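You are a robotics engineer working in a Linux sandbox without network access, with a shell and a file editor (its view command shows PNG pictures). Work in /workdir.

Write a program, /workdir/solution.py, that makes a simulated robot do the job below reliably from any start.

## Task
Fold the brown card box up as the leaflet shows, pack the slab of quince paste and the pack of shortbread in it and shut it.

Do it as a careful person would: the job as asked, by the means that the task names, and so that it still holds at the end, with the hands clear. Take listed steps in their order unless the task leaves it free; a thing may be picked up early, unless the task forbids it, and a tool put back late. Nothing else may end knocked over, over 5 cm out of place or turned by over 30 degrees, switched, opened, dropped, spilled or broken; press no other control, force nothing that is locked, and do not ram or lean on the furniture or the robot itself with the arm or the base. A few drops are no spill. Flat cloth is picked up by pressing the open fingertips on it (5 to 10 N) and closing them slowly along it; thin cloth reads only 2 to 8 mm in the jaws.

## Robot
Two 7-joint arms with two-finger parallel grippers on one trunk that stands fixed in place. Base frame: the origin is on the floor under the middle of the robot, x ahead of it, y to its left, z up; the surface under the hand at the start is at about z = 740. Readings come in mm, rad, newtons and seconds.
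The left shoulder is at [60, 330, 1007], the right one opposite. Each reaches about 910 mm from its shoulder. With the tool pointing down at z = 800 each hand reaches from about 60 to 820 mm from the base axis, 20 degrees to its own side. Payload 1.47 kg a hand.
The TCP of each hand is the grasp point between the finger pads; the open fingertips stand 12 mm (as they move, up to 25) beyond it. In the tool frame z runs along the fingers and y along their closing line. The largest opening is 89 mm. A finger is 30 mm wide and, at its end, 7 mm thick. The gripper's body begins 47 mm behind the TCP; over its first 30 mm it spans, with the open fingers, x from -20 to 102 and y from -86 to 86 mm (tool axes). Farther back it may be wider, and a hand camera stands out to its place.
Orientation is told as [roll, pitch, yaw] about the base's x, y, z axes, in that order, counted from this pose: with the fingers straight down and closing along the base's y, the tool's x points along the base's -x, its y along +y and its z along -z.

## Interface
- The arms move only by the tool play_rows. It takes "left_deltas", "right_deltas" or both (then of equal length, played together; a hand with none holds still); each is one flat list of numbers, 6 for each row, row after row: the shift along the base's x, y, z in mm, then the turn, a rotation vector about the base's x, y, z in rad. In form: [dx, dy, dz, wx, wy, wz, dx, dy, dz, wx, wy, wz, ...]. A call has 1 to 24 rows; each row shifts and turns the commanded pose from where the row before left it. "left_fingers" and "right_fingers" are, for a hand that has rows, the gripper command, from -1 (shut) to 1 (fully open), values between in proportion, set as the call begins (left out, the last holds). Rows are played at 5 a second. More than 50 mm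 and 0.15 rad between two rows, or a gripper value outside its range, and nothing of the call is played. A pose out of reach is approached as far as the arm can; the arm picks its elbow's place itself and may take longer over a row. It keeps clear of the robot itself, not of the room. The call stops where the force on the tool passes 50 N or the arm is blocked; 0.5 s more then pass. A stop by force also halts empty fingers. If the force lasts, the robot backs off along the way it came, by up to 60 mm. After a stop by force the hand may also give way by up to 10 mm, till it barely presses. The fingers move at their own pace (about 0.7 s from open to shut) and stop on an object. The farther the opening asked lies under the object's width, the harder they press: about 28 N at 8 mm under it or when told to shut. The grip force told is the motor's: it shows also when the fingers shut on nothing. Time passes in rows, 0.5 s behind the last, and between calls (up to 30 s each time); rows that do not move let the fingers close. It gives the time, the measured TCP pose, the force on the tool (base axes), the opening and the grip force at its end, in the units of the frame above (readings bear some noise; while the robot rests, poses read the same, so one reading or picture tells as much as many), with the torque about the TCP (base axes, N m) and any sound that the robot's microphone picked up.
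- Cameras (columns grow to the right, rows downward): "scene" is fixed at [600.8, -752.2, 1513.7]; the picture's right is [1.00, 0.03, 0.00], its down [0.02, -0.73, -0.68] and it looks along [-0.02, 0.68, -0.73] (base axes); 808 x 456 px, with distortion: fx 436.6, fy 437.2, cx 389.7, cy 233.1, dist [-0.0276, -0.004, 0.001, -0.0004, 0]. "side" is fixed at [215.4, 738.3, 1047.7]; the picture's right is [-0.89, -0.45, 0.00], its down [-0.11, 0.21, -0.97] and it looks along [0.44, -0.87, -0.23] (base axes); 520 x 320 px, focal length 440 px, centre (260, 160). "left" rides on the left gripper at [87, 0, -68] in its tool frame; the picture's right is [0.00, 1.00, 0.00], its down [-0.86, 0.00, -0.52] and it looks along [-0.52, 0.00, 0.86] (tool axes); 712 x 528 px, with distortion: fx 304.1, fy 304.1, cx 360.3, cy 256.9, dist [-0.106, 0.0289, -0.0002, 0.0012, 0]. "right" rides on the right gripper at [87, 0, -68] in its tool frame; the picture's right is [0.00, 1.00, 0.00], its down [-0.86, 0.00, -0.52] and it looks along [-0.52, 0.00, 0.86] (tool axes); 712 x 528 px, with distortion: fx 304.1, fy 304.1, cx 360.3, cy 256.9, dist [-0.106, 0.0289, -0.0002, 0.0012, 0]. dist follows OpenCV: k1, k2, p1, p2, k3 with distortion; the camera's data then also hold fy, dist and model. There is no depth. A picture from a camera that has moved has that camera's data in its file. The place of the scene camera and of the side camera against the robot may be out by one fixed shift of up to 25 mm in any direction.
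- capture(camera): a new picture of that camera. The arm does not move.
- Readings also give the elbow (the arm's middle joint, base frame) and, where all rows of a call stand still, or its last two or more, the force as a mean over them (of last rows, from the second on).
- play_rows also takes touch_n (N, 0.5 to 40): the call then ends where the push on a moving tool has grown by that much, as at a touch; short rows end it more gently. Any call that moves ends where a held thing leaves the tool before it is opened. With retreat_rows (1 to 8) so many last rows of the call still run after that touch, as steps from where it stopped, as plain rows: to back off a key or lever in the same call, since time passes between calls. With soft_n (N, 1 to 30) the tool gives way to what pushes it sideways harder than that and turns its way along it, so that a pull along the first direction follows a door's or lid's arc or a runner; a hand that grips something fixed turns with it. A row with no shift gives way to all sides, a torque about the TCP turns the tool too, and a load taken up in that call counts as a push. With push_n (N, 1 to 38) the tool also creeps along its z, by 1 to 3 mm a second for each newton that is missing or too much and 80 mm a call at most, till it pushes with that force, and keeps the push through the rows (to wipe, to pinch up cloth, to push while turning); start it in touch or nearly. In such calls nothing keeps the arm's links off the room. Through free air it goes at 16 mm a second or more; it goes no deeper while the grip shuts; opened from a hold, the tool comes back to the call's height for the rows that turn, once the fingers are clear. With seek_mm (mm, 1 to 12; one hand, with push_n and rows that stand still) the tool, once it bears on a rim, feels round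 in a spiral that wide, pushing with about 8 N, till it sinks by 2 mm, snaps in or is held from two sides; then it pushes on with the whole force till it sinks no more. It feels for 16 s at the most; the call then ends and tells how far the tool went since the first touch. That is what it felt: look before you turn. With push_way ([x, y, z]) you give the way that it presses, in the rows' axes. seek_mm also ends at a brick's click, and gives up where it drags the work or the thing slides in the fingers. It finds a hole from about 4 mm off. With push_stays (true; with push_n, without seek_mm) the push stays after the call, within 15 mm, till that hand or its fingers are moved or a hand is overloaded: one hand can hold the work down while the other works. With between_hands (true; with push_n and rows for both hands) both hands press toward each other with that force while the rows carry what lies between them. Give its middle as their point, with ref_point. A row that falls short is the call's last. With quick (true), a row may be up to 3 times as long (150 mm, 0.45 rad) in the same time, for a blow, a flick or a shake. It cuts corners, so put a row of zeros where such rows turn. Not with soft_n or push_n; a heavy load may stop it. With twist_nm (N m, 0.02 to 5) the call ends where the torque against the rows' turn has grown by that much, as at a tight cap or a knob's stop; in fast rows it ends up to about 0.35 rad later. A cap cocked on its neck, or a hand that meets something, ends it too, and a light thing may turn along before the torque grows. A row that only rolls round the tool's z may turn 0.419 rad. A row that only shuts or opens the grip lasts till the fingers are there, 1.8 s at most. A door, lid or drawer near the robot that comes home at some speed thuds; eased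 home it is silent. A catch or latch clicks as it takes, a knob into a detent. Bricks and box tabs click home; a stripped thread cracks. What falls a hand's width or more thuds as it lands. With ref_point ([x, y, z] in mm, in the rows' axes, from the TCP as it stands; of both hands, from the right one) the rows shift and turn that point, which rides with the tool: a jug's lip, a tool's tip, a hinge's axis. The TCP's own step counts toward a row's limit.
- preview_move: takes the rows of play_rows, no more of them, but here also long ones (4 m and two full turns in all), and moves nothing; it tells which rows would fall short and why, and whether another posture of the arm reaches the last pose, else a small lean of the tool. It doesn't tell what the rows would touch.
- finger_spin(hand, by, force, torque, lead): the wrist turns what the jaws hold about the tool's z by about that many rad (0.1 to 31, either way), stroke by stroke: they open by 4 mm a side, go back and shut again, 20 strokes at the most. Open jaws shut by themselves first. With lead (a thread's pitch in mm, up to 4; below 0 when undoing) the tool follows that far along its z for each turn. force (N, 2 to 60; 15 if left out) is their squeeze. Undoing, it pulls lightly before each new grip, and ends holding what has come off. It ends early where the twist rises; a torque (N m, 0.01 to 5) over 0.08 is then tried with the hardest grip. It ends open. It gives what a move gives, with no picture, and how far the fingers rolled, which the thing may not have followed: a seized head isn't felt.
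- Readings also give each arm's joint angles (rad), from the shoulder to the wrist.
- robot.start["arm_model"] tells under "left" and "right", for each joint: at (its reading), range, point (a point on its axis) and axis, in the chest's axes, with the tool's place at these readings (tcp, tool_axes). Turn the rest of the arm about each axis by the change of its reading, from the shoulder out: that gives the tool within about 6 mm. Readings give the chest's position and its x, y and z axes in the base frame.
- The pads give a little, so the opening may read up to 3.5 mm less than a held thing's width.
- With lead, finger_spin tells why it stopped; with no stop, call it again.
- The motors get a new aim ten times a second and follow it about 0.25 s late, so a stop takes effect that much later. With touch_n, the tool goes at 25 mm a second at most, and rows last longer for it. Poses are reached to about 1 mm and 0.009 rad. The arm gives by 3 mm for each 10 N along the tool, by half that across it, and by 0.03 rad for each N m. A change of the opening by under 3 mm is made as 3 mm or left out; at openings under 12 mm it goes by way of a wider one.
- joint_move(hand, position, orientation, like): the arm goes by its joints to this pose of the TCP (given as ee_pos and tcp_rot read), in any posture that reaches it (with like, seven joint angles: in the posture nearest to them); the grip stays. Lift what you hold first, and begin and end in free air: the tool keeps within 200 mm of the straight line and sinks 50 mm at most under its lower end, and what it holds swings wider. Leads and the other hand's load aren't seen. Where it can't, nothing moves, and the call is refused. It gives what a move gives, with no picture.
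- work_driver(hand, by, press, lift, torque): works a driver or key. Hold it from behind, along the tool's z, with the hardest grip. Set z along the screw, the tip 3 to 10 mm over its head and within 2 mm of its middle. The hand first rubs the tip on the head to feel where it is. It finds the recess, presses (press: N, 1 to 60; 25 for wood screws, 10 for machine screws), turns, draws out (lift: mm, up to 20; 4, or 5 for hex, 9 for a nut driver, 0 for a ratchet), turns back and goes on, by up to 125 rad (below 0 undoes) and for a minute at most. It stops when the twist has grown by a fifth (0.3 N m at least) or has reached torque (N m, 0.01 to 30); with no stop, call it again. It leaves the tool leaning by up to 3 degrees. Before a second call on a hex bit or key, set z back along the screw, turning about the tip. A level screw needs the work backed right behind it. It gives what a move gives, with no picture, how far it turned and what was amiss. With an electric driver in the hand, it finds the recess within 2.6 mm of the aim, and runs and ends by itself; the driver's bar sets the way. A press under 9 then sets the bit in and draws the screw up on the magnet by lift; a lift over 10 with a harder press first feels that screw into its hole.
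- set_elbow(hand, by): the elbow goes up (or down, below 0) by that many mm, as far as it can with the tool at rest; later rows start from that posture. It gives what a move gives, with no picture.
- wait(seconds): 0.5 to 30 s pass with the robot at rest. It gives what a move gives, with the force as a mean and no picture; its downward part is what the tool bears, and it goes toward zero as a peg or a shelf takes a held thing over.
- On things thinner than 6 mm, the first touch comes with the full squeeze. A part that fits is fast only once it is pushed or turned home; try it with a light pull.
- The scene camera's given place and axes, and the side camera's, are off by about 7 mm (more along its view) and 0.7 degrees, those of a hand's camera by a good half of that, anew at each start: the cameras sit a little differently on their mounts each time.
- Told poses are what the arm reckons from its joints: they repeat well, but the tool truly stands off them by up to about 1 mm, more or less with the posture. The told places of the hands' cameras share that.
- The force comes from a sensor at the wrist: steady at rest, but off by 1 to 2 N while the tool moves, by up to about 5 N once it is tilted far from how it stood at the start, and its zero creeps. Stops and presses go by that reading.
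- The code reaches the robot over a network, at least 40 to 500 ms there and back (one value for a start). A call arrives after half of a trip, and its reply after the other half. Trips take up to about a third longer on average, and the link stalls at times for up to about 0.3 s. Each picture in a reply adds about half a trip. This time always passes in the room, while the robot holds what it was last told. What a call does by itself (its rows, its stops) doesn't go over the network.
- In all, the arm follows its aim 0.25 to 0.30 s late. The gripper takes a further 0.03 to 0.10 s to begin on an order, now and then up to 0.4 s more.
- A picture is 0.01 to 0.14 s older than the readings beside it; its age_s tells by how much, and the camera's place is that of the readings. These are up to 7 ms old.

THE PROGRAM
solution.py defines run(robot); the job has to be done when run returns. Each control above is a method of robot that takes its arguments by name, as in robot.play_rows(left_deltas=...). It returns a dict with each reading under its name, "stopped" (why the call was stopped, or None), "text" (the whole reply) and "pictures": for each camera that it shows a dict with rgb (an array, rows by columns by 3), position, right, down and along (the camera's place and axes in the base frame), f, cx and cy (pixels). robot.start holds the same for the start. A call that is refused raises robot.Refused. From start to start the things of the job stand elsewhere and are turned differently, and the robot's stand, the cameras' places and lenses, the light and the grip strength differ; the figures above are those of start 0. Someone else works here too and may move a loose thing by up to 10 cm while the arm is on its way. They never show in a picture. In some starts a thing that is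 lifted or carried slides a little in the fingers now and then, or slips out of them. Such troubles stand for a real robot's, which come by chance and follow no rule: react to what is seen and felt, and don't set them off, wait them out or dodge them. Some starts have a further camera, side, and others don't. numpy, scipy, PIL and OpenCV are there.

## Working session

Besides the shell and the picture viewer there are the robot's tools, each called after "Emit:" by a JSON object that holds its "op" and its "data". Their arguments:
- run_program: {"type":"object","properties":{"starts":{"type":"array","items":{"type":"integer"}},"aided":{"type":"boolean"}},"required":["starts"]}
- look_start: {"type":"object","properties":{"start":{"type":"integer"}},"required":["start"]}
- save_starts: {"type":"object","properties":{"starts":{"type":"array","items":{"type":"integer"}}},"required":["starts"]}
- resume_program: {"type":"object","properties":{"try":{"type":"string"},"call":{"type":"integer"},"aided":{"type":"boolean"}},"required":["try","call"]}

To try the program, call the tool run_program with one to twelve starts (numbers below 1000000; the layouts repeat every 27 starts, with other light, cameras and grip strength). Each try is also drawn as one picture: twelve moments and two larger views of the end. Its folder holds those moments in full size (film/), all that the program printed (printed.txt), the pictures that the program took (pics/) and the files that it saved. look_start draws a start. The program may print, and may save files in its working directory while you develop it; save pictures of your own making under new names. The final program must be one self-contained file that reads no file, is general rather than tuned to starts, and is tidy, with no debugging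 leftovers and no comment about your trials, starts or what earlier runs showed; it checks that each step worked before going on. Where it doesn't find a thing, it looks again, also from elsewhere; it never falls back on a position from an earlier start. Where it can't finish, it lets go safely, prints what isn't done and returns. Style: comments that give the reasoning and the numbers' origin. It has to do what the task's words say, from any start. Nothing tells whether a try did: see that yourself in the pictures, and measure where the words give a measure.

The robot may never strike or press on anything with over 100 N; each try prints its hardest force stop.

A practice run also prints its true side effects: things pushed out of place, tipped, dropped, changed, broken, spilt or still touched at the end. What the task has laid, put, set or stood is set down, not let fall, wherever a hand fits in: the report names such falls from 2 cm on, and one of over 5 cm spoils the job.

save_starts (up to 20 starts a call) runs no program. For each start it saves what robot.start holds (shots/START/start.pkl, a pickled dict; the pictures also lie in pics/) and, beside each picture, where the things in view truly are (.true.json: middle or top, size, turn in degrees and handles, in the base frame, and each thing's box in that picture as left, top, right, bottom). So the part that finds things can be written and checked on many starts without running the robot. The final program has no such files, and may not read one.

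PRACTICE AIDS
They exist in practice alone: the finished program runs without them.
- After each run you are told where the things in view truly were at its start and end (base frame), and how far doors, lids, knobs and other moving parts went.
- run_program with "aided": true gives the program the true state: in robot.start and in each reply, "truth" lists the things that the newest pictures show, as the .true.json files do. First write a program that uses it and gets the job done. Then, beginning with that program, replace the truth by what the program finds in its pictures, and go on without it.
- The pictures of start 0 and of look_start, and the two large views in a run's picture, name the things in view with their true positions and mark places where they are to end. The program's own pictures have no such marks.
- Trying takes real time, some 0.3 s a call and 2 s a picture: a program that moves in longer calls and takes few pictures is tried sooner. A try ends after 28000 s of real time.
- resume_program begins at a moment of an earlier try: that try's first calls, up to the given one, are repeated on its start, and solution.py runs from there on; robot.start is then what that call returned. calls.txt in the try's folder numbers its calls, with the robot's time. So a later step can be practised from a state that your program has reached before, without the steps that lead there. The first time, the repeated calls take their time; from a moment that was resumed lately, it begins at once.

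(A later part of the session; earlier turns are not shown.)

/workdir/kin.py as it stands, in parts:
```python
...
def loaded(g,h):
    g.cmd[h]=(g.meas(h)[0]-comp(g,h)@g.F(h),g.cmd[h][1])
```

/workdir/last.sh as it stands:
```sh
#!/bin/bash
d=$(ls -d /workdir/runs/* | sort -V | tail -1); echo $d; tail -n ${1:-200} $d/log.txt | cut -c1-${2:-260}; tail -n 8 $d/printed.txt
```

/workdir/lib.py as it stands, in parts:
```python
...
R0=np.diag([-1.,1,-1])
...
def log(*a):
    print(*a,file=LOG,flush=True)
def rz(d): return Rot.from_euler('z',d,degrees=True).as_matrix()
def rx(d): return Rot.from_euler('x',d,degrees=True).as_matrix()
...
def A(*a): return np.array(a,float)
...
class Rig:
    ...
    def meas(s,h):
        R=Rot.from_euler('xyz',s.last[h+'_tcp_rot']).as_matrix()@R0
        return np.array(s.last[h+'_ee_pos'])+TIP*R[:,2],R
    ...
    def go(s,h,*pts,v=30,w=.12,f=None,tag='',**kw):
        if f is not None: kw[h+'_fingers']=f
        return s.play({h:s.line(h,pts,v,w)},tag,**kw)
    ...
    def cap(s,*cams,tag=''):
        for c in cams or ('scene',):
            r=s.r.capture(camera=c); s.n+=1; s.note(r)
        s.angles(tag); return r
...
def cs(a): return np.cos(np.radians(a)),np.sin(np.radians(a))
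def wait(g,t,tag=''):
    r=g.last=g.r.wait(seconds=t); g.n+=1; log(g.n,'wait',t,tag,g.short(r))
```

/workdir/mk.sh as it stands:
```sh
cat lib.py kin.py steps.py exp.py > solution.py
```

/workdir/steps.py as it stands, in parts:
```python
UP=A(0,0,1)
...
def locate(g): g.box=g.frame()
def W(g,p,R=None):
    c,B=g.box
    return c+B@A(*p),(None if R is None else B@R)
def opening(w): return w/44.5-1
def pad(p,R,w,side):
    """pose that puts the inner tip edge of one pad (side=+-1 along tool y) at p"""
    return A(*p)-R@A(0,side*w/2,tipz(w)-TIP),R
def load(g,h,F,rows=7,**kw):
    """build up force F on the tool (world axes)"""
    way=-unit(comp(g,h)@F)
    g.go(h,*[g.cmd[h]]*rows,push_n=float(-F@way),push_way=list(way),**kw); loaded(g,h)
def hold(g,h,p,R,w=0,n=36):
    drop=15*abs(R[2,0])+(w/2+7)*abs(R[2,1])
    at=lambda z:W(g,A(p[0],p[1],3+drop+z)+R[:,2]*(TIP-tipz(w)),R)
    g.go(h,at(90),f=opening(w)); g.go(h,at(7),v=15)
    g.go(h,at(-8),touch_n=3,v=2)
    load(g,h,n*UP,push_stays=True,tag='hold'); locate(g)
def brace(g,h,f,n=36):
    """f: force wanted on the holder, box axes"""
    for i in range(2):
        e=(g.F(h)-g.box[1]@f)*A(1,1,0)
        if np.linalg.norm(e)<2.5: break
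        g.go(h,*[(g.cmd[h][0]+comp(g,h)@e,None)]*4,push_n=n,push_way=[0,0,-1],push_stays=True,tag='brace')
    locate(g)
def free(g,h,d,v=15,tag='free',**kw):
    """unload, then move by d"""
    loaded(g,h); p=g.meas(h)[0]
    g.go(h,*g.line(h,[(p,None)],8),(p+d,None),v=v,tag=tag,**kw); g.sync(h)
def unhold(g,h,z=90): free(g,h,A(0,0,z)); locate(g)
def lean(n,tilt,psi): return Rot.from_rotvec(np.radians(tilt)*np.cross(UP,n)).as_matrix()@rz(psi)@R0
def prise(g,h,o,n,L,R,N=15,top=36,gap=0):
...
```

Emit:
{"op": "resume_program", "data": {"try": "025_start17", "call": 109, "aided": true}}

```text
start 17: the program ran to its end; ended at 357 s after 14 calls; force stops 0; side effects: treat box is still touched; picture: runs/026_start17/film.png
truly, at the start (base frame, mm): brown card box middle [559.0, -123.0, 741.0], turned 1.0 degrees; slab of quince paste middle [694.0, -493.0, 748.0], turned 51.0 degrees; brown card box inside top [559.0, -121.0, 743.0], turned 1.0 degrees; pack of shortbread middle [600.0, 328.0, 748.0], turned 31.0 degrees; brown card box left lid wing middle [450.0, 101.0, 741.0], turned to 0.0 degrees (shut 90.0, open 0.0); brown card box lid middle [553.0, 100.0, 741.0], turned to 0.0 degrees (shut 90.0, open 0.0); brown card box left back ear middle [442.0, -14.0, 741.0], turned to 0.0 degrees (shut 90.0, open 0.0); brown card box back wall middle [556.0, -9.0, 741.0], turned to -0.0 degrees (shut 90.0, open 0.0); brown card box lid flap middle [551.0, 204.0, 741.0], turned to 0.0 degrees (shut 90.0, open 0.0); brown card box left front ear middle [448.0, -239.0, 741.0], turned to -0.0 degrees (shut 90.0, open 0.0); brown card box left side middle [445.0, -126.0, 741.0], turned to -0.0 degrees (shut 90.0, open 0.0); brown card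 box right lid wing middle [657.0, 106.0, 741.0], turned to 0.0 degrees (shut 90.0, open 0.0); brown card box front wall middle [562.0, -237.0, 741.0], turned to -0.0 degrees (shut 90.0, open 0.0); brown card box wall top middle [563.0, -268.0, 741.0], turned to -0.0 degrees (shut 90.0, open 0.0); brown card box right back ear middle [670.0, -8.0, 741.0], turned to 0.0 degrees (shut 90.0, open 0.0); brown card box inner wall middle [564.0, -299.0, 741.0], turned to -0.0 degrees (shut 90.0, open 0.0)
truly, at the end (base frame, mm): brown card box middle [558.0, -124.0, 741.0], turned 1.0 degrees; slab of quince paste middle [694.0, -493.0, 748.0], turned 51.0 degrees; brown card box inside top [558.0, -122.0, 743.0], turned 1.0 degrees; pack of shortbread middle [600.0, 328.0, 748.0], turned 31.0 degrees; brown card box inner wall middle [560.0, -221.0, 807.0], turned to 44.4 degrees (shut 90.0, open 0.0); brown card box back wall middle [555.0, -9.0, 742.0], turned to 0.5 degrees (shut 90.0, open 0.0); brown card box left back ear middle [497.0, -41.0, 770.0], turned to 88.7 degrees (shut 90.0, open 0.0); brown card box right back ear middle [617.0, -38.0, 772.0], turned to 87.8 degrees (shut 90.0, open 0.0); brown card box wall top middle [561.0, -244.0, 788.0], turned to 49.3 degrees (shut 90.0, open 0.0); brown card box front wall middle [560.0, -228.0, 763.0], turned to 51.1 degrees (shut 90.0, open 0.0); brown card box right front ear middle [621.0, -208.0, 772.0], turned to 85.3 degrees (shut 90.0, open 0.0); brown card box left front ear middle [501.0, -211.0, 770.0], turned to 84.9 degrees (shut 90.0, open 0.0); brown card box left side middle [470.0, -126.0, 769.0], turned to 87.1 degrees (shut 90.0, open 0.0); brown card box right side middle [648.0, -121.0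, 769.0], turned to 82.7 degrees (shut 90.0, open 0.0); brown card box lid middle [552.0, 100.0, 742.0], turned to -0.5 degrees (shut 90.0, open 0.0); brown card box left lid wing middle [449.0, 100.0, 742.0], turned to 0.1 degrees (shut 90.0, open 0.0)
truly, parts that move: brown card box left lid wing turns from 90 (shut) to 0 (open) degrees: 0 at the start, 0 to 0.2 on the way, 0.1 at the end; brown card box lid turns from 90 (shut) to 0 (open) degrees: 0 at the start, -0.5 to 0 on the way, -0.5 at the end; brown card box left back ear turns from 90 (shut) to 0 (open) degrees: 0 at the start, 0 to 89.1 on the way, 88.7 at the end; brown card box back wall turns from 90 (shut) to 0 (open) degrees: -0 at the start, -0 to 0.5 on the way, 0.5 at the end; brown card box lid flap turns from 90 (shut) to 0 (open) degrees: 0 at the start, 0 to 0 on the way, 0 at the end; brown card box left front ear turns from 90 (shut) to 0 (open) degrees: -0 at the start, -0 to 97.8 on the way, 84.9 at the end; brown card box left side turns from 90 (shut) to 0 (open) degrees: -0 at the start, -0 to 89.1 on the way, 87.1 at the end; brown card box right lid wing turns from 90 (shut) to 0 (open) degrees: 0 at the start, 0 to 0 on the way, 0 at the end
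```

```bash
cd /workdir && ./last.sh 100 | sed 's/| [0-9-]* [0-9-]* 74[0-9] /|/; s/[LR][BF]E.8[4-9] //g'; d=$(ls -d runs/* | sort -V | tail -1); ls $d/pics
```

```text
/workdir/runs/026_start17
1 |y1 t0 FW=35 IW=3 LS=82 RS=80 WT=44
2 behind lF(-0 2 36) r(-0 -155 55) F(-2 -1 1) w42  |y1 t0 FW=40 IW=3 LS=82 RS=80 WT=44
3 up lF(0 2 35) r(0 -75 64) F(-0 -2 2) w42  |y1 t0 FW=86 IW=6 LFE=91 LS=82 RFE=94 RS=81 WT=58
4 over lF(-0 2 35) r(0 -68 53) F(-2 -0 6) w42  |y1 t0 FW=91 IW=33 LFE=98 LS=83 RFE=101 RS=83 WT=54
5 down lF(-1 2 35) r(1 -68 37) F(-0 -1 5) w42  |y1 t0 FW=91 IW=57 LFE=94 LS=86 RFE=94 RS=86 WT=66
6 down lF(-1 3 36) r(1 -68 24) F(0 -1 3) w42  |y1 t0 FW=90 IW=60 LFE=93 LS=88 RFE=93 RS=88 WT=74
7 close lF(-1 2 36) r(1 -74 23) F(1 -0 3) w31  |y1 t0 FW=89 IW=65 LFE=91 LS=88 RFE=91 RS=88 WT=82
8 close lF(-1 2 36) r(1 -79 23) F(1 -0 2) w22  |y1 t0 FW=89 IW=71 LFE=90 LS=89 RFE=90 RS=89 WT=89
9 close lF(-1 2 36) r(1 -80 23) F(2 1 2) w19  |y1 t0 FW=89 IW=75 LFE=90 LS=89 RFE=90 RS=89 WT=88
10 close lF(-1 2 36) r(1 -81 24) F(1 3 3) w17  |y1 t0 FW=89 IW=85 LFE=90 LS=89 RFE=90 RS=89 WT=82
11 open lF(-1 2 36) r(-1 -80 23) F(-1 2 0) w30  |y1 t0 FW=88 IW=76 LFE=90 LS=89 RS=89 WT=79
12 out lF(-1 2 35) r(1 -85 90) F(0 -0 -0) w30  |y1 t0 FW=51 IW=44 LS=87 RS=83 WT=49
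   ANG  [558.0, -124.0, 741.0] 1.0 0 {'back wall': 0.5, 'left back ear': 88.7, 'right back ear': 87.8, 'inner wall': 44.4, 'left side': 87.1, 'wall top': 49.3, 'right side': 82.7, 'front wall': 51.1, 'right front ear': 85.3, 'left front ear': 84.9, 'lid': -0.5
156_right.json
156_right.png
157_side.json
157_side.png
```

```bash
cd /workdir && cat > exp.py <<'E'
def run(robot):
    g=Rig(robot); g.dec=1; locate(g); loaded(g,'left'); h='right'; loaded(g,h)
    n=A(0,-1,0); o=A(0,-86.6,0)
    def P(d,z,t=4,w=89,side=1):
        R=lean(n,t,180); return W(g,*pad(o+d*n+z*UP,R,w,side*np.sign(R[:,1]@n)))
    g.go(h,P(2,7,0,42),v=2,tag='down')
    for w in(30,22,16,10,0):
        g.go(h,*[P(2,7,0,max(w,10))]*4,f=opening(w),tag='close'); log(g.last['right_finger_force'])
    g.go(h,*[P(2,10,0,10)]*4,tag='up')
    g.go(h,*[P(2,10,0,10)]*4,f=opening(30),tag='open')
    g.go(h,P(2,90,0,10),tag='out')
    g.cap('right','side')
E
sh mk.sh; sed -n 115p runs/026*/calls.txt
```

```text
115 348.4 s play_rows
```

Emit:
{"op": "resume_program", "data": {"try": "026_start17", "call": 115, "aided": true}}

```text
start 17: the program ran to its end; ended at 365 s after 11 calls; force stops 0; side effects: treat box is still touched; picture: runs/027_start17/film.png
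truly, at the start (base frame, mm): brown card box middle [559.0, -123.0, 741.0], turned 1.0 degrees; slab of quince paste middle [694.0, -493.0, 748.0], turned 51.0 degrees; brown card box inside top [559.0, -121.0, 743.0], turned 1.0 degrees; pack of shortbread middle [600.0, 328.0, 748.0], turned 31.0 degrees; brown card box left lid wing middle [450.0, 101.0, 741.0], turned to 0.0 degrees (shut 90.0, open 0.0); brown card box lid middle [553.0, 100.0, 741.0], turned to 0.0 degrees (shut 90.0, open 0.0); brown card box left back ear middle [442.0, -14.0, 741.0], turned to 0.0 degrees (shut 90.0, open 0.0); brown card box back wall middle [556.0, -9.0, 741.0], turned to -0.0 degrees (shut 90.0, open 0.0); brown card box lid flap middle [551.0, 204.0, 741.0], turned to 0.0 degrees (shut 90.0, open 0.0); brown card box left front ear middle [448.0, -239.0, 741.0], turned to -0.0 degrees (shut 90.0, open 0.0); brown card box left side middle [445.0, -126.0, 741.0], turned to -0.0 degrees (shut 90.0, open 0.0); brown card box right lid wing middle [657.0, 106.0, 741.0], turned to 0.0 degrees (shut 90.0, open 0.0); brown card box front wall middle [562.0, -237.0, 741.0], turned to -0.0 degrees (shut 90.0, open 0.0); brown card box wall top middle [563.0, -268.0, 741.0], turned to -0.0 degrees (shut 90.0, open 0.0); brown card box right back ear middle [670.0, -8.0, 741.0], turned to 0.0 degrees (shut 90.0, open 0.0); brown card box inner wall middle [564.0, -299.0, 741.0], turned to -0.0 degrees (shut 90.0, open 0.0)
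truly, at the end (base frame, mm): brown card box middle [558.0, -124.0, 741.0], turned 1.0 degrees; slab of quince paste middle [694.0, -493.0, 748.0], turned 51.0 degrees; brown card box inside top [558.0, -122.0, 743.0], turned 1.0 degrees; pack of shortbread middle [600.0, 328.0, 748.0], turned 31.0 degrees; brown card box wall top middle [560.0, -207.0, 798.0], turned to 71.3 degrees (shut 90.0, open 0.0); brown card box back wall middle [555.0, -10.0, 742.0], turned to 0.5 degrees (shut 90.0, open 0.0); brown card box left back ear middle [498.0, -41.0, 770.0], turned to 88.7 degrees (shut 90.0, open 0.0); brown card box right back ear middle [614.0, -38.0, 770.0], turned to 87.8 degrees (shut 90.0, open 0.0); brown card box inner wall middle [560.0, -203.0, 772.0], turned to 107.5 degrees (shut 90.0, open 0.0); brown card box front wall middle [560.0, -210.0, 769.0], turned to 89.8 degrees (shut 90.0, open 0.0); brown card box right front ear middle [618.0, -206.0, 770.0], turned to 89.6 degrees (shut 90.0, open 0.0); brown card box left front ear middle [502.0, -209.0, 770.0], turned to 89.6 degrees (shut 90.0, open 0.0); brown card box left side middle [470.0, -126.0, 769.0], turned to 88.4 degrees (shut 90.0, open 0.0); brown card box right side middle [645.0, -122.0, 769.0], turned to 88.4 degrees (shut 90.0, open 0.0); brown card box lid middle [552.0, 99.0, 742.0], turned to -0.6 degrees (shut 90.0, open 0.0); brown card box left lid wing middle [449.0, 100.0, 742.0], turned to 0.1 degrees (shut 90.0, open 0.0)
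truly, parts that move: brown card box left lid wing turns from 90 (shut) to 0 (open) degrees: 0 at the start, 0 to 0.2 on the way, 0.1 at the end; brown card box lid turns from 90 (shut) to 0 (open) degrees: 0 at the start, -0.6 to 0 on the way, -0.6 at the end; brown card box left back ear turns from 90 (shut) to 0 (open) degrees: 0 at the start, 0 to 88.8 on the way, 88.7 at the end; brown card box back wall turns from 90 (shut) to 0 (open) degrees: -0 at the start, -0 to 0.5 on the way, 0.5 at the end; brown card box lid flap turns from 90 (shut) to 0 (open) degrees: 0 at the start, 0 to 0 on the way, 0 at the end; brown card box left front ear turns from 90 (shut) to 0 (open) degrees: -0 at the start, -0 to 97.8 on the way, 89.6 at the end; brown card box left side turns from 90 (shut) to 0 (open) degrees: -0 at the start, -0 to 88.6 on the way, 88.4 at the end; brown card box right lid wing turns from 90 (shut) to 0 (open) degrees: 0 at the start, 0 to 0 on the way, 0 at the end
```

```bash
cd /workdir && ./last.sh 100 | sed 's/| [0-9-]* [0-9-]* 74[0-9] /|/; s/[LR][BF]E.8[4-9][.0-9]* //g'; d=$(ls -d runs/* | sort -V | tail -1); ls $d/pics
```

```text
/workdir/runs/027_start17
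1 down lF(-1.1 2.0 35.3) r(0.5 -67.4 7.2) F(0.7 -0.7 2.6) w43  |y1 t0 FW=89.2 IW=57.5 LFE=90.9 LS=88.6 RFE=91.2 RS=88.5 WT=83.1
2 close lF(-1.4 2.2 35.8) r(-0.3 -73.5 6.3) F(-0.3 -1.6 0.1) w32  |y1 t0 FW=88.6 IW=72.7 LS=88.6 RS=88.6 WT=82.7
4.1
3 close lF(-1.5 2.3 35.9) r(0.0 -77.7 5.7) F(-1.9 -1.8 0.1) w23  |y1 t0 FW=88.8 IW=91.3 LS=88.5 RS=88.1 WT=73.8
3.4
4 close lF(-1.4 2.4 35.7) r(0.6 -80.8 7.8) F(-0.5 -1.4 0.0) w17  |y1 t0 FW=89.2 IW=98.0 LS=88.4 RS=88.2 WT=73.3
2.6
5 close lF(-1.2 2.2 35.7) r(0.7 -82.8 7.7) F(-0.2 2.0 0.8) w13  |y1 t0 FW=89.7 IW=106.6 LS=88.4 RS=88.2 WT=69.7
6.8
6 close lF(-1.1 2.0 35.6) r(0.4 -84.6 7.6) F(-0.6 -2.7 0.6) w9  |y1 t0 FW=89.9 IW=108.9 LS=88.4 RS=88.4 WT=71.3
22.6
7 up lF(-1.5 2.3 36.0) r(0.3 -84.6 7.6) F(2.6 -2.3 -4.5) w9  |y1 t0 FW=89.9 IW=108.9 LS=88.4 RS=88.4 WT=71.2
8 open lF(-1.0 1.9 35.6) r(0.0 -84.6 7.5) F(0.1 -0.3 -0.2) w30  |y1 t0 FW=89.8 IW=107.5 LS=88.4 RS=88.4 WT=71.3
9 out lF(0.2 0.9 34.6) r(-0.3 -82.4 91.9) F(-0.1 -0.2 0.0) w30  
   ANG  [558.0, -124.0, 741.0] 1.0 0 {'inner wall': 107.5, 'wall top': 71.3, 'front wall': 89.8, 'back wall': 0.5, 'left back ear': 88.7, 'right front ear': 89.6, 'right back ear': 87.8, 'left front ear': 89.6, 'left side': 88.4, 'right side': 88.4, 'lid': -0.
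161_right.json
161_right.png
162_side.json
162_side.png
```

```bash
cd /workdir && cat > exp.py <<'E'
def run(robot):
    g=Rig(robot); g.dec=1; locate(g); loaded(g,'left'); h='right'
    R=rz(180)@R0
    g.go(h,W(g,(0,-81,80),R),f=-1)
    g.go(h,W(g,(0,-81,50),R),touch_n=3,v=2,tag='touch')
    for n in(6,12,20):
        load(g,h,n*UP,8,tag='press'); log({k:v for k,v in g.last.items() if k not in('pictures','truth','text') and not k.startswith(('left','right','chest'))})
    free(g,h,A(0,0,60))
    g.go(h,W(g,(-20,-60,140),rz(180)@R0),f=1)
    g.cap('right')
E
sh mk.sh; tail -1 runs/027*/calls.txt
```

```text
126 364.8 s capture
```

Emit:
{"op": "resume_program", "data": {"try": "027_start17", "call": 126, "aided": true}}

```text
start 17: the program ran to its end; ended at 380 s after 8 calls; force stops 0; side effects: treat box is still touched; picture: runs/028_start17/film.png
truly, at the start (base frame, mm): brown card box middle [559.0, -123.0, 741.0], turned 1.0 degrees; slab of quince paste middle [694.0, -493.0, 748.0], turned 51.0 degrees; brown card box inside top [559.0, -121.0, 743.0], turned 1.0 degrees; pack of shortbread middle [600.0, 328.0, 748.0], turned 31.0 degrees; brown card box left lid wing middle [450.0, 101.0, 741.0], turned to 0.0 degrees (shut 90.0, open 0.0); brown card box lid middle [553.0, 100.0, 741.0], turned to 0.0 degrees (shut 90.0, open 0.0); brown card box left back ear middle [442.0, -14.0, 741.0], turned to 0.0 degrees (shut 90.0, open 0.0); brown card box back wall middle [556.0, -9.0, 741.0], turned to -0.0 degrees (shut 90.0, open 0.0); brown card box lid flap middle [551.0, 204.0, 741.0], turned to 0.0 degrees (shut 90.0, open 0.0); brown card box left front ear middle [448.0, -239.0, 741.0], turned to -0.0 degrees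 (shut 90.0, open 0.0); brown card box left side middle [445.0, -126.0, 741.0], turned to -0.0 degrees (shut 90.0, open 0.0); brown card box right lid wing middle [657.0, 106.0, 741.0], turned to 0.0 degrees (shut 90.0, open 0.0); brown card box front wall middle [562.0, -237.0, 741.0], turned to -0.0 degrees (shut 90.0, open 0.0); brown card box wall top middle [563.0, -268.0, 741.0], turned to -0.0 degrees (shut 90.0, open 0.0); brown card box right back ear middle [670.0, -8.0, 741.0], turned to 0.0 degrees (shut 90.0, open 0.0); brown card box inner wall middle [564.0, -299.0, 741.0], turned to -0.0 degrees (shut 90.0, open 0.0)
truly, at the end (base frame, mm): brown card box middle [558.0, -124.0, 741.0], turned 1.0 degrees; slab of quince paste middle [694.0, -493.0, 748.0], turned 51.0 degrees; brown card box inside top [558.0, -122.0, 743.0], turned 1.0 degrees; pack of shortbread middle [600.0, 328.0, 748.0], turned 31.0 degrees; brown card box back wall middle [555.0, -10.0, 742.0], turned to 0.5 degrees (shut 90.0, open 0.0); brown card box left back ear middle [498.0, -41.0, 770.0], turned to 88.7 degrees (shut 90.0, open 0.0); brown card box right back ear middle [613.0, -38.0, 770.0], turned to 87.8 degrees (shut 90.0, open 0.0); brown card box left side middle [471.0, -126.0, 769.0], turned to 88.7 degrees (shut 90.0, open 0.0); brown card box right side middle [645.0, -122.0, 769.0], turned to 88.7 degrees (shut 90.0, open 0.0); brown card box wall top middle [560.0, -207.0, 797.0], turned to 80.5 degrees (shut 90.0, open 0.0); brown card box inner wall middle [560.0, -204.0, 770.0], turned to 98.7 degrees (shut 90.0, open 0.0); brown card box front wall middle [560.0, -211.0, 769.0], turned to 89.6 degrees (shut 90.0, open 0.0); brown card box left front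 ear middle [502.0, -209.0, 770.0], turned to 89.6 degrees (shut 90.0, open 0.0); brown card box right front ear middle [617.0, -206.0, 770.0], turned to 89.6 degrees (shut 90.0, open 0.0); brown card box lid middle [552.0, 99.0, 742.0], turned to -0.6 degrees (shut 90.0, open 0.0); brown card box left lid wing middle [449.0, 100.0, 742.0], turned to 0.1 degrees (shut 90.0, open 0.0)
truly, parts that move: brown card box left lid wing turns from 90 (shut) to 0 (open) degrees: 0 at the start, 0 to 0.2 on the way, 0.1 at the end; brown card box lid turns from 90 (shut) to 0 (open) degrees: 0 at the start, -0.6 to 0 on the way, -0.6 at the end; brown card box left back ear turns from 90 (shut) to 0 (open) degrees: 0 at the start, 0 to 88.7 on the way, 88.7 at the end; brown card box back wall turns from 90 (shut) to 0 (open) degrees: -0 at the start, -0 to 0.5 on the way, 0.5 at the end; brown card box lid flap turns from 90 (shut) to 0 (open) degrees: 0 at the start, 0 to 0 on the way, 0 at the end; brown card box left front ear turns from 90 (shut) to 0 (open) degrees: -0 at the start, -0 to 93.4 on the way, 89.6 at the end; brown card box left side turns from 90 (shut) to 0 (open) degrees: -0 at the start, -0 to 88.7 on the way, 88.7 at the end; brown card box right lid wing turns from 90 (shut) to 0 (open) degrees: 0 at the start, 0 to 0 on the way, 0 at the end
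```

```bash
cd /workdir && ./last.sh 100 | sed 's/| [0-9-]* [0-9-]* 74[0-9] /|/; s/[LR][BF]E.8[4-9][.0-9]* //g'; d=$(ls -d runs/* | sort -V | tail -1); ls $d/pics; cp $d/pics/$(ls $d/pics | grep right.png | tail -1) pics/m.png
```

```text
/workdir/runs/028_start17
1 |y1 t0 FW=89.8 IW=107.5 LS=88.4 RS=88.4 WT=71.3
2 touch lF(0.0 1.0 34.7) r(-0.7 -81.3 58.9) F(-0.0 -0.2 0.0) w0 TOUCH |y1 t0 FW=89.8 IW=107.1 LS=88.4 RS=88.4 WT=71.8
3 press lF(0.2 0.9 34.7) r(0.0 -80.9 58.2) F(-0.4 -0.5 6.1) w0  |y1 t0 FW=89.8 IW=104.4 LS=88.6 RS=88.6 WT=74.6
{'stopped': None, 'time': 372.1}
4 press lF(0.4 0.9 34.6) r(-0.2 -81.1 57.9) F(1.6 -0.3 11.3) w0 heard: click, click  |y1 t0 FW=89.6 IW=98.7 LS=88.7 RS=88.7 WT=80.5
{'stopped': None, 'time': 374.5, 'heard': 'click, click'}
5 press lF(0.5 0.5 34.2) r(-0.2 -81.1 57.8) F(1.7 0.5 18.5) w0  
{'stopped': None, 'time': 376.8}
6 free lF(0.0 0.9 34.8) r(-0.6 -81.3 117.0) F(-0.3 0.0 -0.3) w0  
   ANG  [558.0, -124.0, 741.0] 1.0 0 {'wall top': 80.5, 'back wall': 0.5, 'left back ear': 88.7, 'right back ear': 87.8, 'inner wall': 98.7, 'front wall': 89.6, 'right front ear': 89.6, 'left front ear': 89.6, 'left side': 88.7, 'right side': 88.7, 'lid': -0.6
163_side.json
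163_side.png
172_right.json
172_right.png
```

View /workdir/pics/m.png

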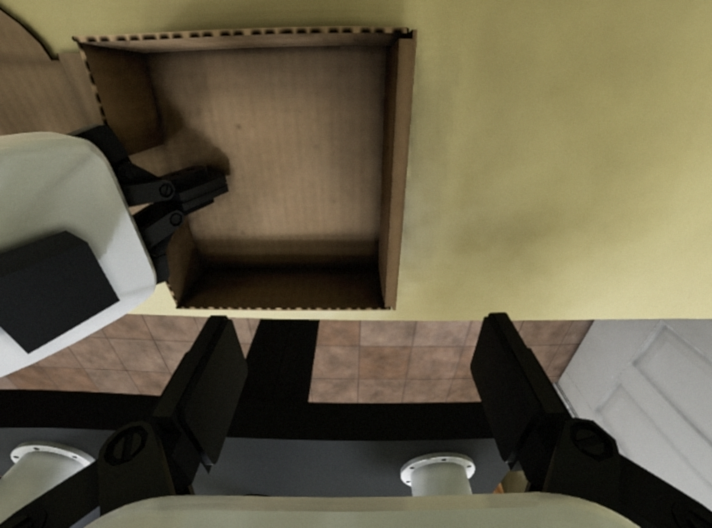

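```bash
cd /workdir
cat >> steps.py <<'E'
def settle(g,h,target,tag='settle'):
    e=target[0]-g.meas(h)[0]
    g.go(h,*[(g.cmd[h][0]+e,None)]*2,tag=tag)
def panel(g,h,holder,hinge,out,L,psi,top,r=42,dwell=12,N=15,w=35,t=12):
    n=A(*out,0); o=A(*hinge,0)
    side=np.sign(lean(n,0,psi)[:,1]@n)
    P=lambda d,z,t=t:W(g,*pad(o+d*n+z*UP,lean(n,t,psi),w,side))
    arc=lambda a,r,dz=0,t=t:P(r*cs(a)[0]+1.5*cs(a)[1],1.5+r*cs(a)[1]-1.5*cs(a)[0]+dz,t)
    brace(g,holder,-7*n)
    prise(g,h,o,n,L,lean(n,4,psi),N,40)
    brace(g,holder,-2*n)
    g.go(h,P(L+10,45),P(L+10,30),f=opening(w),v=10)
    g.go(h,P(L+8,3),v=10,tag='set')
    g.go(h,*[arc(a,L-2,-9) for a in range(14,47,4)],P(.43*L,.58*L),P(.25*L,r-2),arc(90,r),v=7,tag='fold')
    g.go(h,*[arc(b,r,0,t*(top-b)/(top-90)) for b in np.linspace(90,top,9)],v=7,tag='over')
    settle(g,h,arc(top,r,0,0))
    wait(g,dwell); loaded(g,h)
    g.go(h,*[arc(b,r,0,0) for b in np.linspace(top,85,7)],P(20,r,0),P(20,100,0),v=8,tag='done')
    locate(g)
E
cat > exp.py <<'E'
def run(robot):
    g=Rig(robot); locate(g); loaded(g,'left')
    g.go('right',W(g,(0,-200,150),rz(90)@R0),f=opening(40))
    unhold(g,'left',120); g.go('left',W(g,(0,400,150),rz(270)@R0)); g.cap('scene','side'); locate(g)
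    g.go('right',W(g,(0,165,130),rx(25)@rz(90)@R0))
    hold(g,'right',(0,165),rx(25)@rz(90)@R0,40)
    panel(g,'left','right',(82,255),(1,0),43,270,163,r=34,N=17)
    panel(g,'left','right',(-82,255),(-1,0),43,270,163,r=34,N=17)
    panel(g,'left','right',(0,304.6),(0,1),46.4,180,172,r=37,N=17)
    g.cap('side')
E
sh mk.sh; tail -1 runs/028*/calls.txt
```

```text
134 380.1 s capture
```

Emit:
{"op": "resume_program", "data": {"try": "028_start17", "call": 134, "aided": true}}

```text
start 17: the program ran to its end; ended at 550 s after 60 calls; force stops 0; side effects: treat box lid is still touched; picture: runs/029_start17/film.png
truly, at the start (base frame, mm): brown card box middle [559.0, -123.0, 741.0], turned 1.0 degrees; slab of quince paste middle [694.0, -493.0, 748.0], turned 51.0 degrees; brown card box inside top [559.0, -121.0, 743.0], turned 1.0 degrees; pack of shortbread middle [600.0, 328.0, 748.0], turned 31.0 degrees; brown card box left lid wing middle [450.0, 101.0, 741.0], turned to 0.0 degrees (shut 90.0, open 0.0); brown card box lid middle [553.0, 100.0, 741.0], turned to 0.0 degrees (shut 90.0, open 0.0); brown card box left back ear middle [442.0, -14.0, 741.0], turned to 0.0 degrees (shut 90.0, open 0.0); brown card box back wall middle [556.0, -9.0, 741.0], turned to -0.0 degrees (shut 90.0, open 0.0); brown card box lid flap middle [551.0, 204.0, 741.0], turned to 0.0 degrees (shut 90.0, open 0.0); brown card box left front ear middle [448.0, -239.0, 741.0], turned to -0.0 degrees (shut 90.0, open 0.0); brown card box left side middle [445.0, -126.0, 741.0], turned to -0.0 degrees (shut 90.0, open 0.0); brown card box right lid wing middle [657.0, 106.0, 741.0], turned to 0.0 degrees (shut 90.0, open 0.0); brown card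 box front wall middle [562.0, -237.0, 741.0], turned to -0.0 degrees (shut 90.0, open 0.0); brown card box wall top middle [563.0, -268.0, 741.0], turned to -0.0 degrees (shut 90.0, open 0.0); brown card box right back ear middle [670.0, -8.0, 741.0], turned to 0.0 degrees (shut 90.0, open 0.0); brown card box inner wall middle [564.0, -299.0, 741.0], turned to -0.0 degrees (shut 90.0, open 0.0)
truly, at the end (base frame, mm): brown card box middle [557.0, -124.0, 742.0], turned 1.0 degrees; slab of quince paste middle [694.0, -493.0, 748.0], turned 51.0 degrees; brown card box inside top [557.0, -122.0, 743.0], turned 1.0 degrees; pack of shortbread middle [600.0, 328.0, 748.0], turned 31.0 degrees; brown card box back wall middle [554.0, -10.0, 741.0], turned to -0.2 degrees (shut 90.0, open 0.0); brown card box lid middle [552.0, 99.0, 741.0], turned to 0.2 degrees (shut 90.0, open 0.0); brown card box left back ear middle [497.0, -41.0, 770.0], turned to 88.6 degrees (shut 90.0, open 0.0); brown card box right back ear middle [613.0, -38.0, 770.0], turned to 87.7 degrees (shut 90.0, open 0.0); brown card box lid flap middle [550.0, 175.0, 764.0], turned to 103.0 degrees (shut 90.0, open 0.0); brown card box left lid wing middle [472.0, 101.0, 763.0], turned to 96.4 degrees (shut 90.0, open 0.0); brown card box right lid wing middle [631.0, 104.0, 763.0], turned to 97.1 degrees (shut 90.0, open 0.0); brown card box left side middle [470.0, -126.0, 769.0], turned to 88.7 degrees (shut 90.0, open 0.0); brown card box right side middle [644.0, -122.0, 769.0], turned to 88.7 degrees (shut 90.0, open 0.0); brown card box inner wall middle [559.0, -204.0, 771.0], turned to 98.8 degrees (shut 90.0, open 0.0); brown card box wall top middle [559.0, -207.0, 797.0], turned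 to 80.3 degrees (shut 90.0, open 0.0); brown card box front wall middle [559.0, -211.0, 769.0], turned to 89.6 degrees (shut 90.0, open 0.0)
truly, parts that move: brown card box left lid wing turns from 90 (shut) to 0 (open) degrees: 0 at the start, 0 to 161.1 on the way, 96.4 at the end; brown card box lid turns from 90 (shut) to 0 (open) degrees: 0 at the start, -0.6 to 1.1 on the way, 0.2 at the end; brown card box left back ear turns from 90 (shut) to 0 (open) degrees: 0 at the start, 0 to 88.7 on the way, 88.6 at the end; brown card box back wall turns from 90 (shut) to 0 (open) degrees: -0 at the start, -0.2 to 0.5 on the way, -0.2 at the end; brown card box lid flap turns from 90 (shut) to 0 (open) degrees: 0 at the start, 0 to 171.7 on the way, 103 at the end; brown card box left front ear turns from 90 (shut) to 0 (open) degrees: -0 at the start, -0 to 89.6 on the way, 89.6 at the end; brown card box left side turns from 90 (shut) to 0 (open) degrees: -0 at the start, -0 to 88.7 on the way, 88.7 at the end; brown card box right lid wing turns from 90 (shut) to 0 (open) degrees: 0 at the start, 0 to 162.1 on the way, 97.1 at the end
```

```bash
cd /workdir && cat > l.sh <<'E'
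./last.sh ${1:-100} | sed 's/| [0-9-]* [0-9-]* 74[0-9] /|/; s/[LR][BF]E.\(8[4-9]\|90\)[.0-9]* \?//g; s/FW.90 //; s/IW.9[89] //; s/[LR]S.8[89] \?//g; s/WT.8[01]//' | grep -v ANG
E
sh l.sh
```

```text
/workdir/runs/029_start17
1 |y1 t0 
2 free l(-1 49 129) F(-1 -0 -0) w0  |y1 t0 
3 |y1 t0 
6 |y1 t0 
9  r(-0 165 8) F(-2 -1 1) w40 TOUCH |y1 t0 
10 hold r(-2 165 7) F(-2 -1 35) w44  
11 brace r(-2 164 7) F(-5 0 36) w43  
14 table l(87 255 -9) F(0 -0 -0) w89 rF(-5 0 36) TOUCH |y1 t0 
15 edge l(83 256 -8) F(5 -1 -1) w89 rF(-5 1 36)  |y1 t0 RLW=2 
16 push l(81 257 -9) F(15 1 -0) w89 rF(-8 -1 37)  |y2 t0 
17 lift l(66 257 22) F(12 3 7) w89 rF(-8 -1 37)  |y3 t0 RLW=45 
18 free l(89 256 21) F(-0 -0 0) w89 rF(-8 -1 37)  |y3 t0 RLW=19 
19 brace r(-2 165 7) F(-4 -1 36) w44  
20 |y3 t0 RLW=19 
21 set l(117 254 7) F(-0 -0 1) w36 rF(-4 -1 36)  
22 fold l(67 255 38) F(4 -1 -3) w36 rF(-4 -1 36)  |y3 t0 RLW=87 
23 over l(33 255 15) F(1 -0 3) w36 rF(-4 -0 36)  |y3 t0 RLW=156 
24 settle l(32 255 12) F(-0 0 4) w36 rF(-4 -1 36)  |y3 t0 RLW=161 
25 wait 12  |y3 t0 RLW=162 
26 done l(85 254 100) F(-0 0 0) w36 rF(-4 -1 36)  |y3 t0 RLW=97 
27 brace r(-3 165 6) F(2 -1 36) w45  
28 brace r(-4 165 6) F(7 0 36) w45  
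31 table l(-87 255 -10) F(-0 -0 2) w89 rF(6 0 36) TOUCH 
32 edge l(-83 255 -10) F(-4 1 2) w89 rF(6 0 36)  |y3 t0 RLW=97 
33 push l(-81 255 -10) F(-16 3 0) w89 rF(7 0 35)  |y2 t0 RLW=97 
34 lift l(-67 256 21) F(-14 5 7) w89 rF(8 -0 35)  |y1 t0 LLW=44 RLW=97 
35 free l(-90 254 22) F(-0 0 0) w89 rF(7 -0 35)  |y1 t0 LLW=17 RLW=97 
36 brace r(-5 165 6) F(1 -1 37) w44  
38 set l(-116 255 7) F(-1 0 0) w35 rF(1 -1 37)  
39 fold l(-70 255 36) F(-5 -0 -3) w36 rF(1 -1 37)  |y1 t0 LLW=84 RLW=97 
40 over l(-33 254 13) F(-3 1 3) w35 rF(1 -1 37)  |y1 t0 LLW=160 RLW=97 
41 settle l(-33 254 13) F(-3 -0 2) w35 rF(1 -1 37)  |y1 t0 LLW=161 RLW=97 
42 wait 12  
43 done l(-85 254 100) F(-0 0 -0) w35 rF(1 -1 37)  |y1 t0 LLW=96 RLW=97 
44 brace r(-5 165 6) F(1 -6 36) w44  
47 table l(-1 312 -9) F(0 0 0) w89 rF(2 -5 36) TOUCH 
48 edge l(-1 306 -9) F(-2 3 2) w89 rF(2 -5 36)  
49 push l(-0 306 -10) F(0 16 1) w89 rF(2 -5 36)  
50 lift l(-0 290 25) F(-4 13 10) w89 rF(2 -5 36)  |y1 t0 LLW=96 LF=49 RLW=97 
51 free l(0 308 26) F(-0 0 -0) w89 rF(2 -5 36)  |y1 t0 LLW=96 LF=20 RLW=97 
52 brace r(-4 165 6) F(2 -2 34) w44  
54 set l(-0 342 7) F(0 0 0) w35 rF(2 -2 35)  
55 fold l(-0 290 41) F(-1 3 -1) w35 rF(1 -2 35)  |y1 t0 LLW=96 LF=88 RLW=97 
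56 over l(-1 250 9) F(-0 0 2) w35 rF(2 -2 34)  |y1 t0 LLW=96 LF=170 RLW=97 
57 settle l(0 251 7) F(-0 -0 2) w34 rF(2 -2 34)  |y1 t0 LLW=96 LF=172 RLW=97 
58 wait 12  |y1 t0 LLW=96 LF=171 RLW=97 
59 done l(1 306 102) F(0 0 0) w35 rF(1 -2 34)  |y1 t0 LLW=96 LF=103 RLW=97 
```

```bash
cd /workdir && ls && tail -2 runs/029*/calls.txt
```

```text
exp.py
geo.py
geom.py
kin.py
l.sh
last.sh
lib.py
mk.sh
mont.py
pics
runs
shots
solution.py
start0
steps.py
summ.py
vis.py
193 549.3 s play_rows
194 549.5 s capture
```

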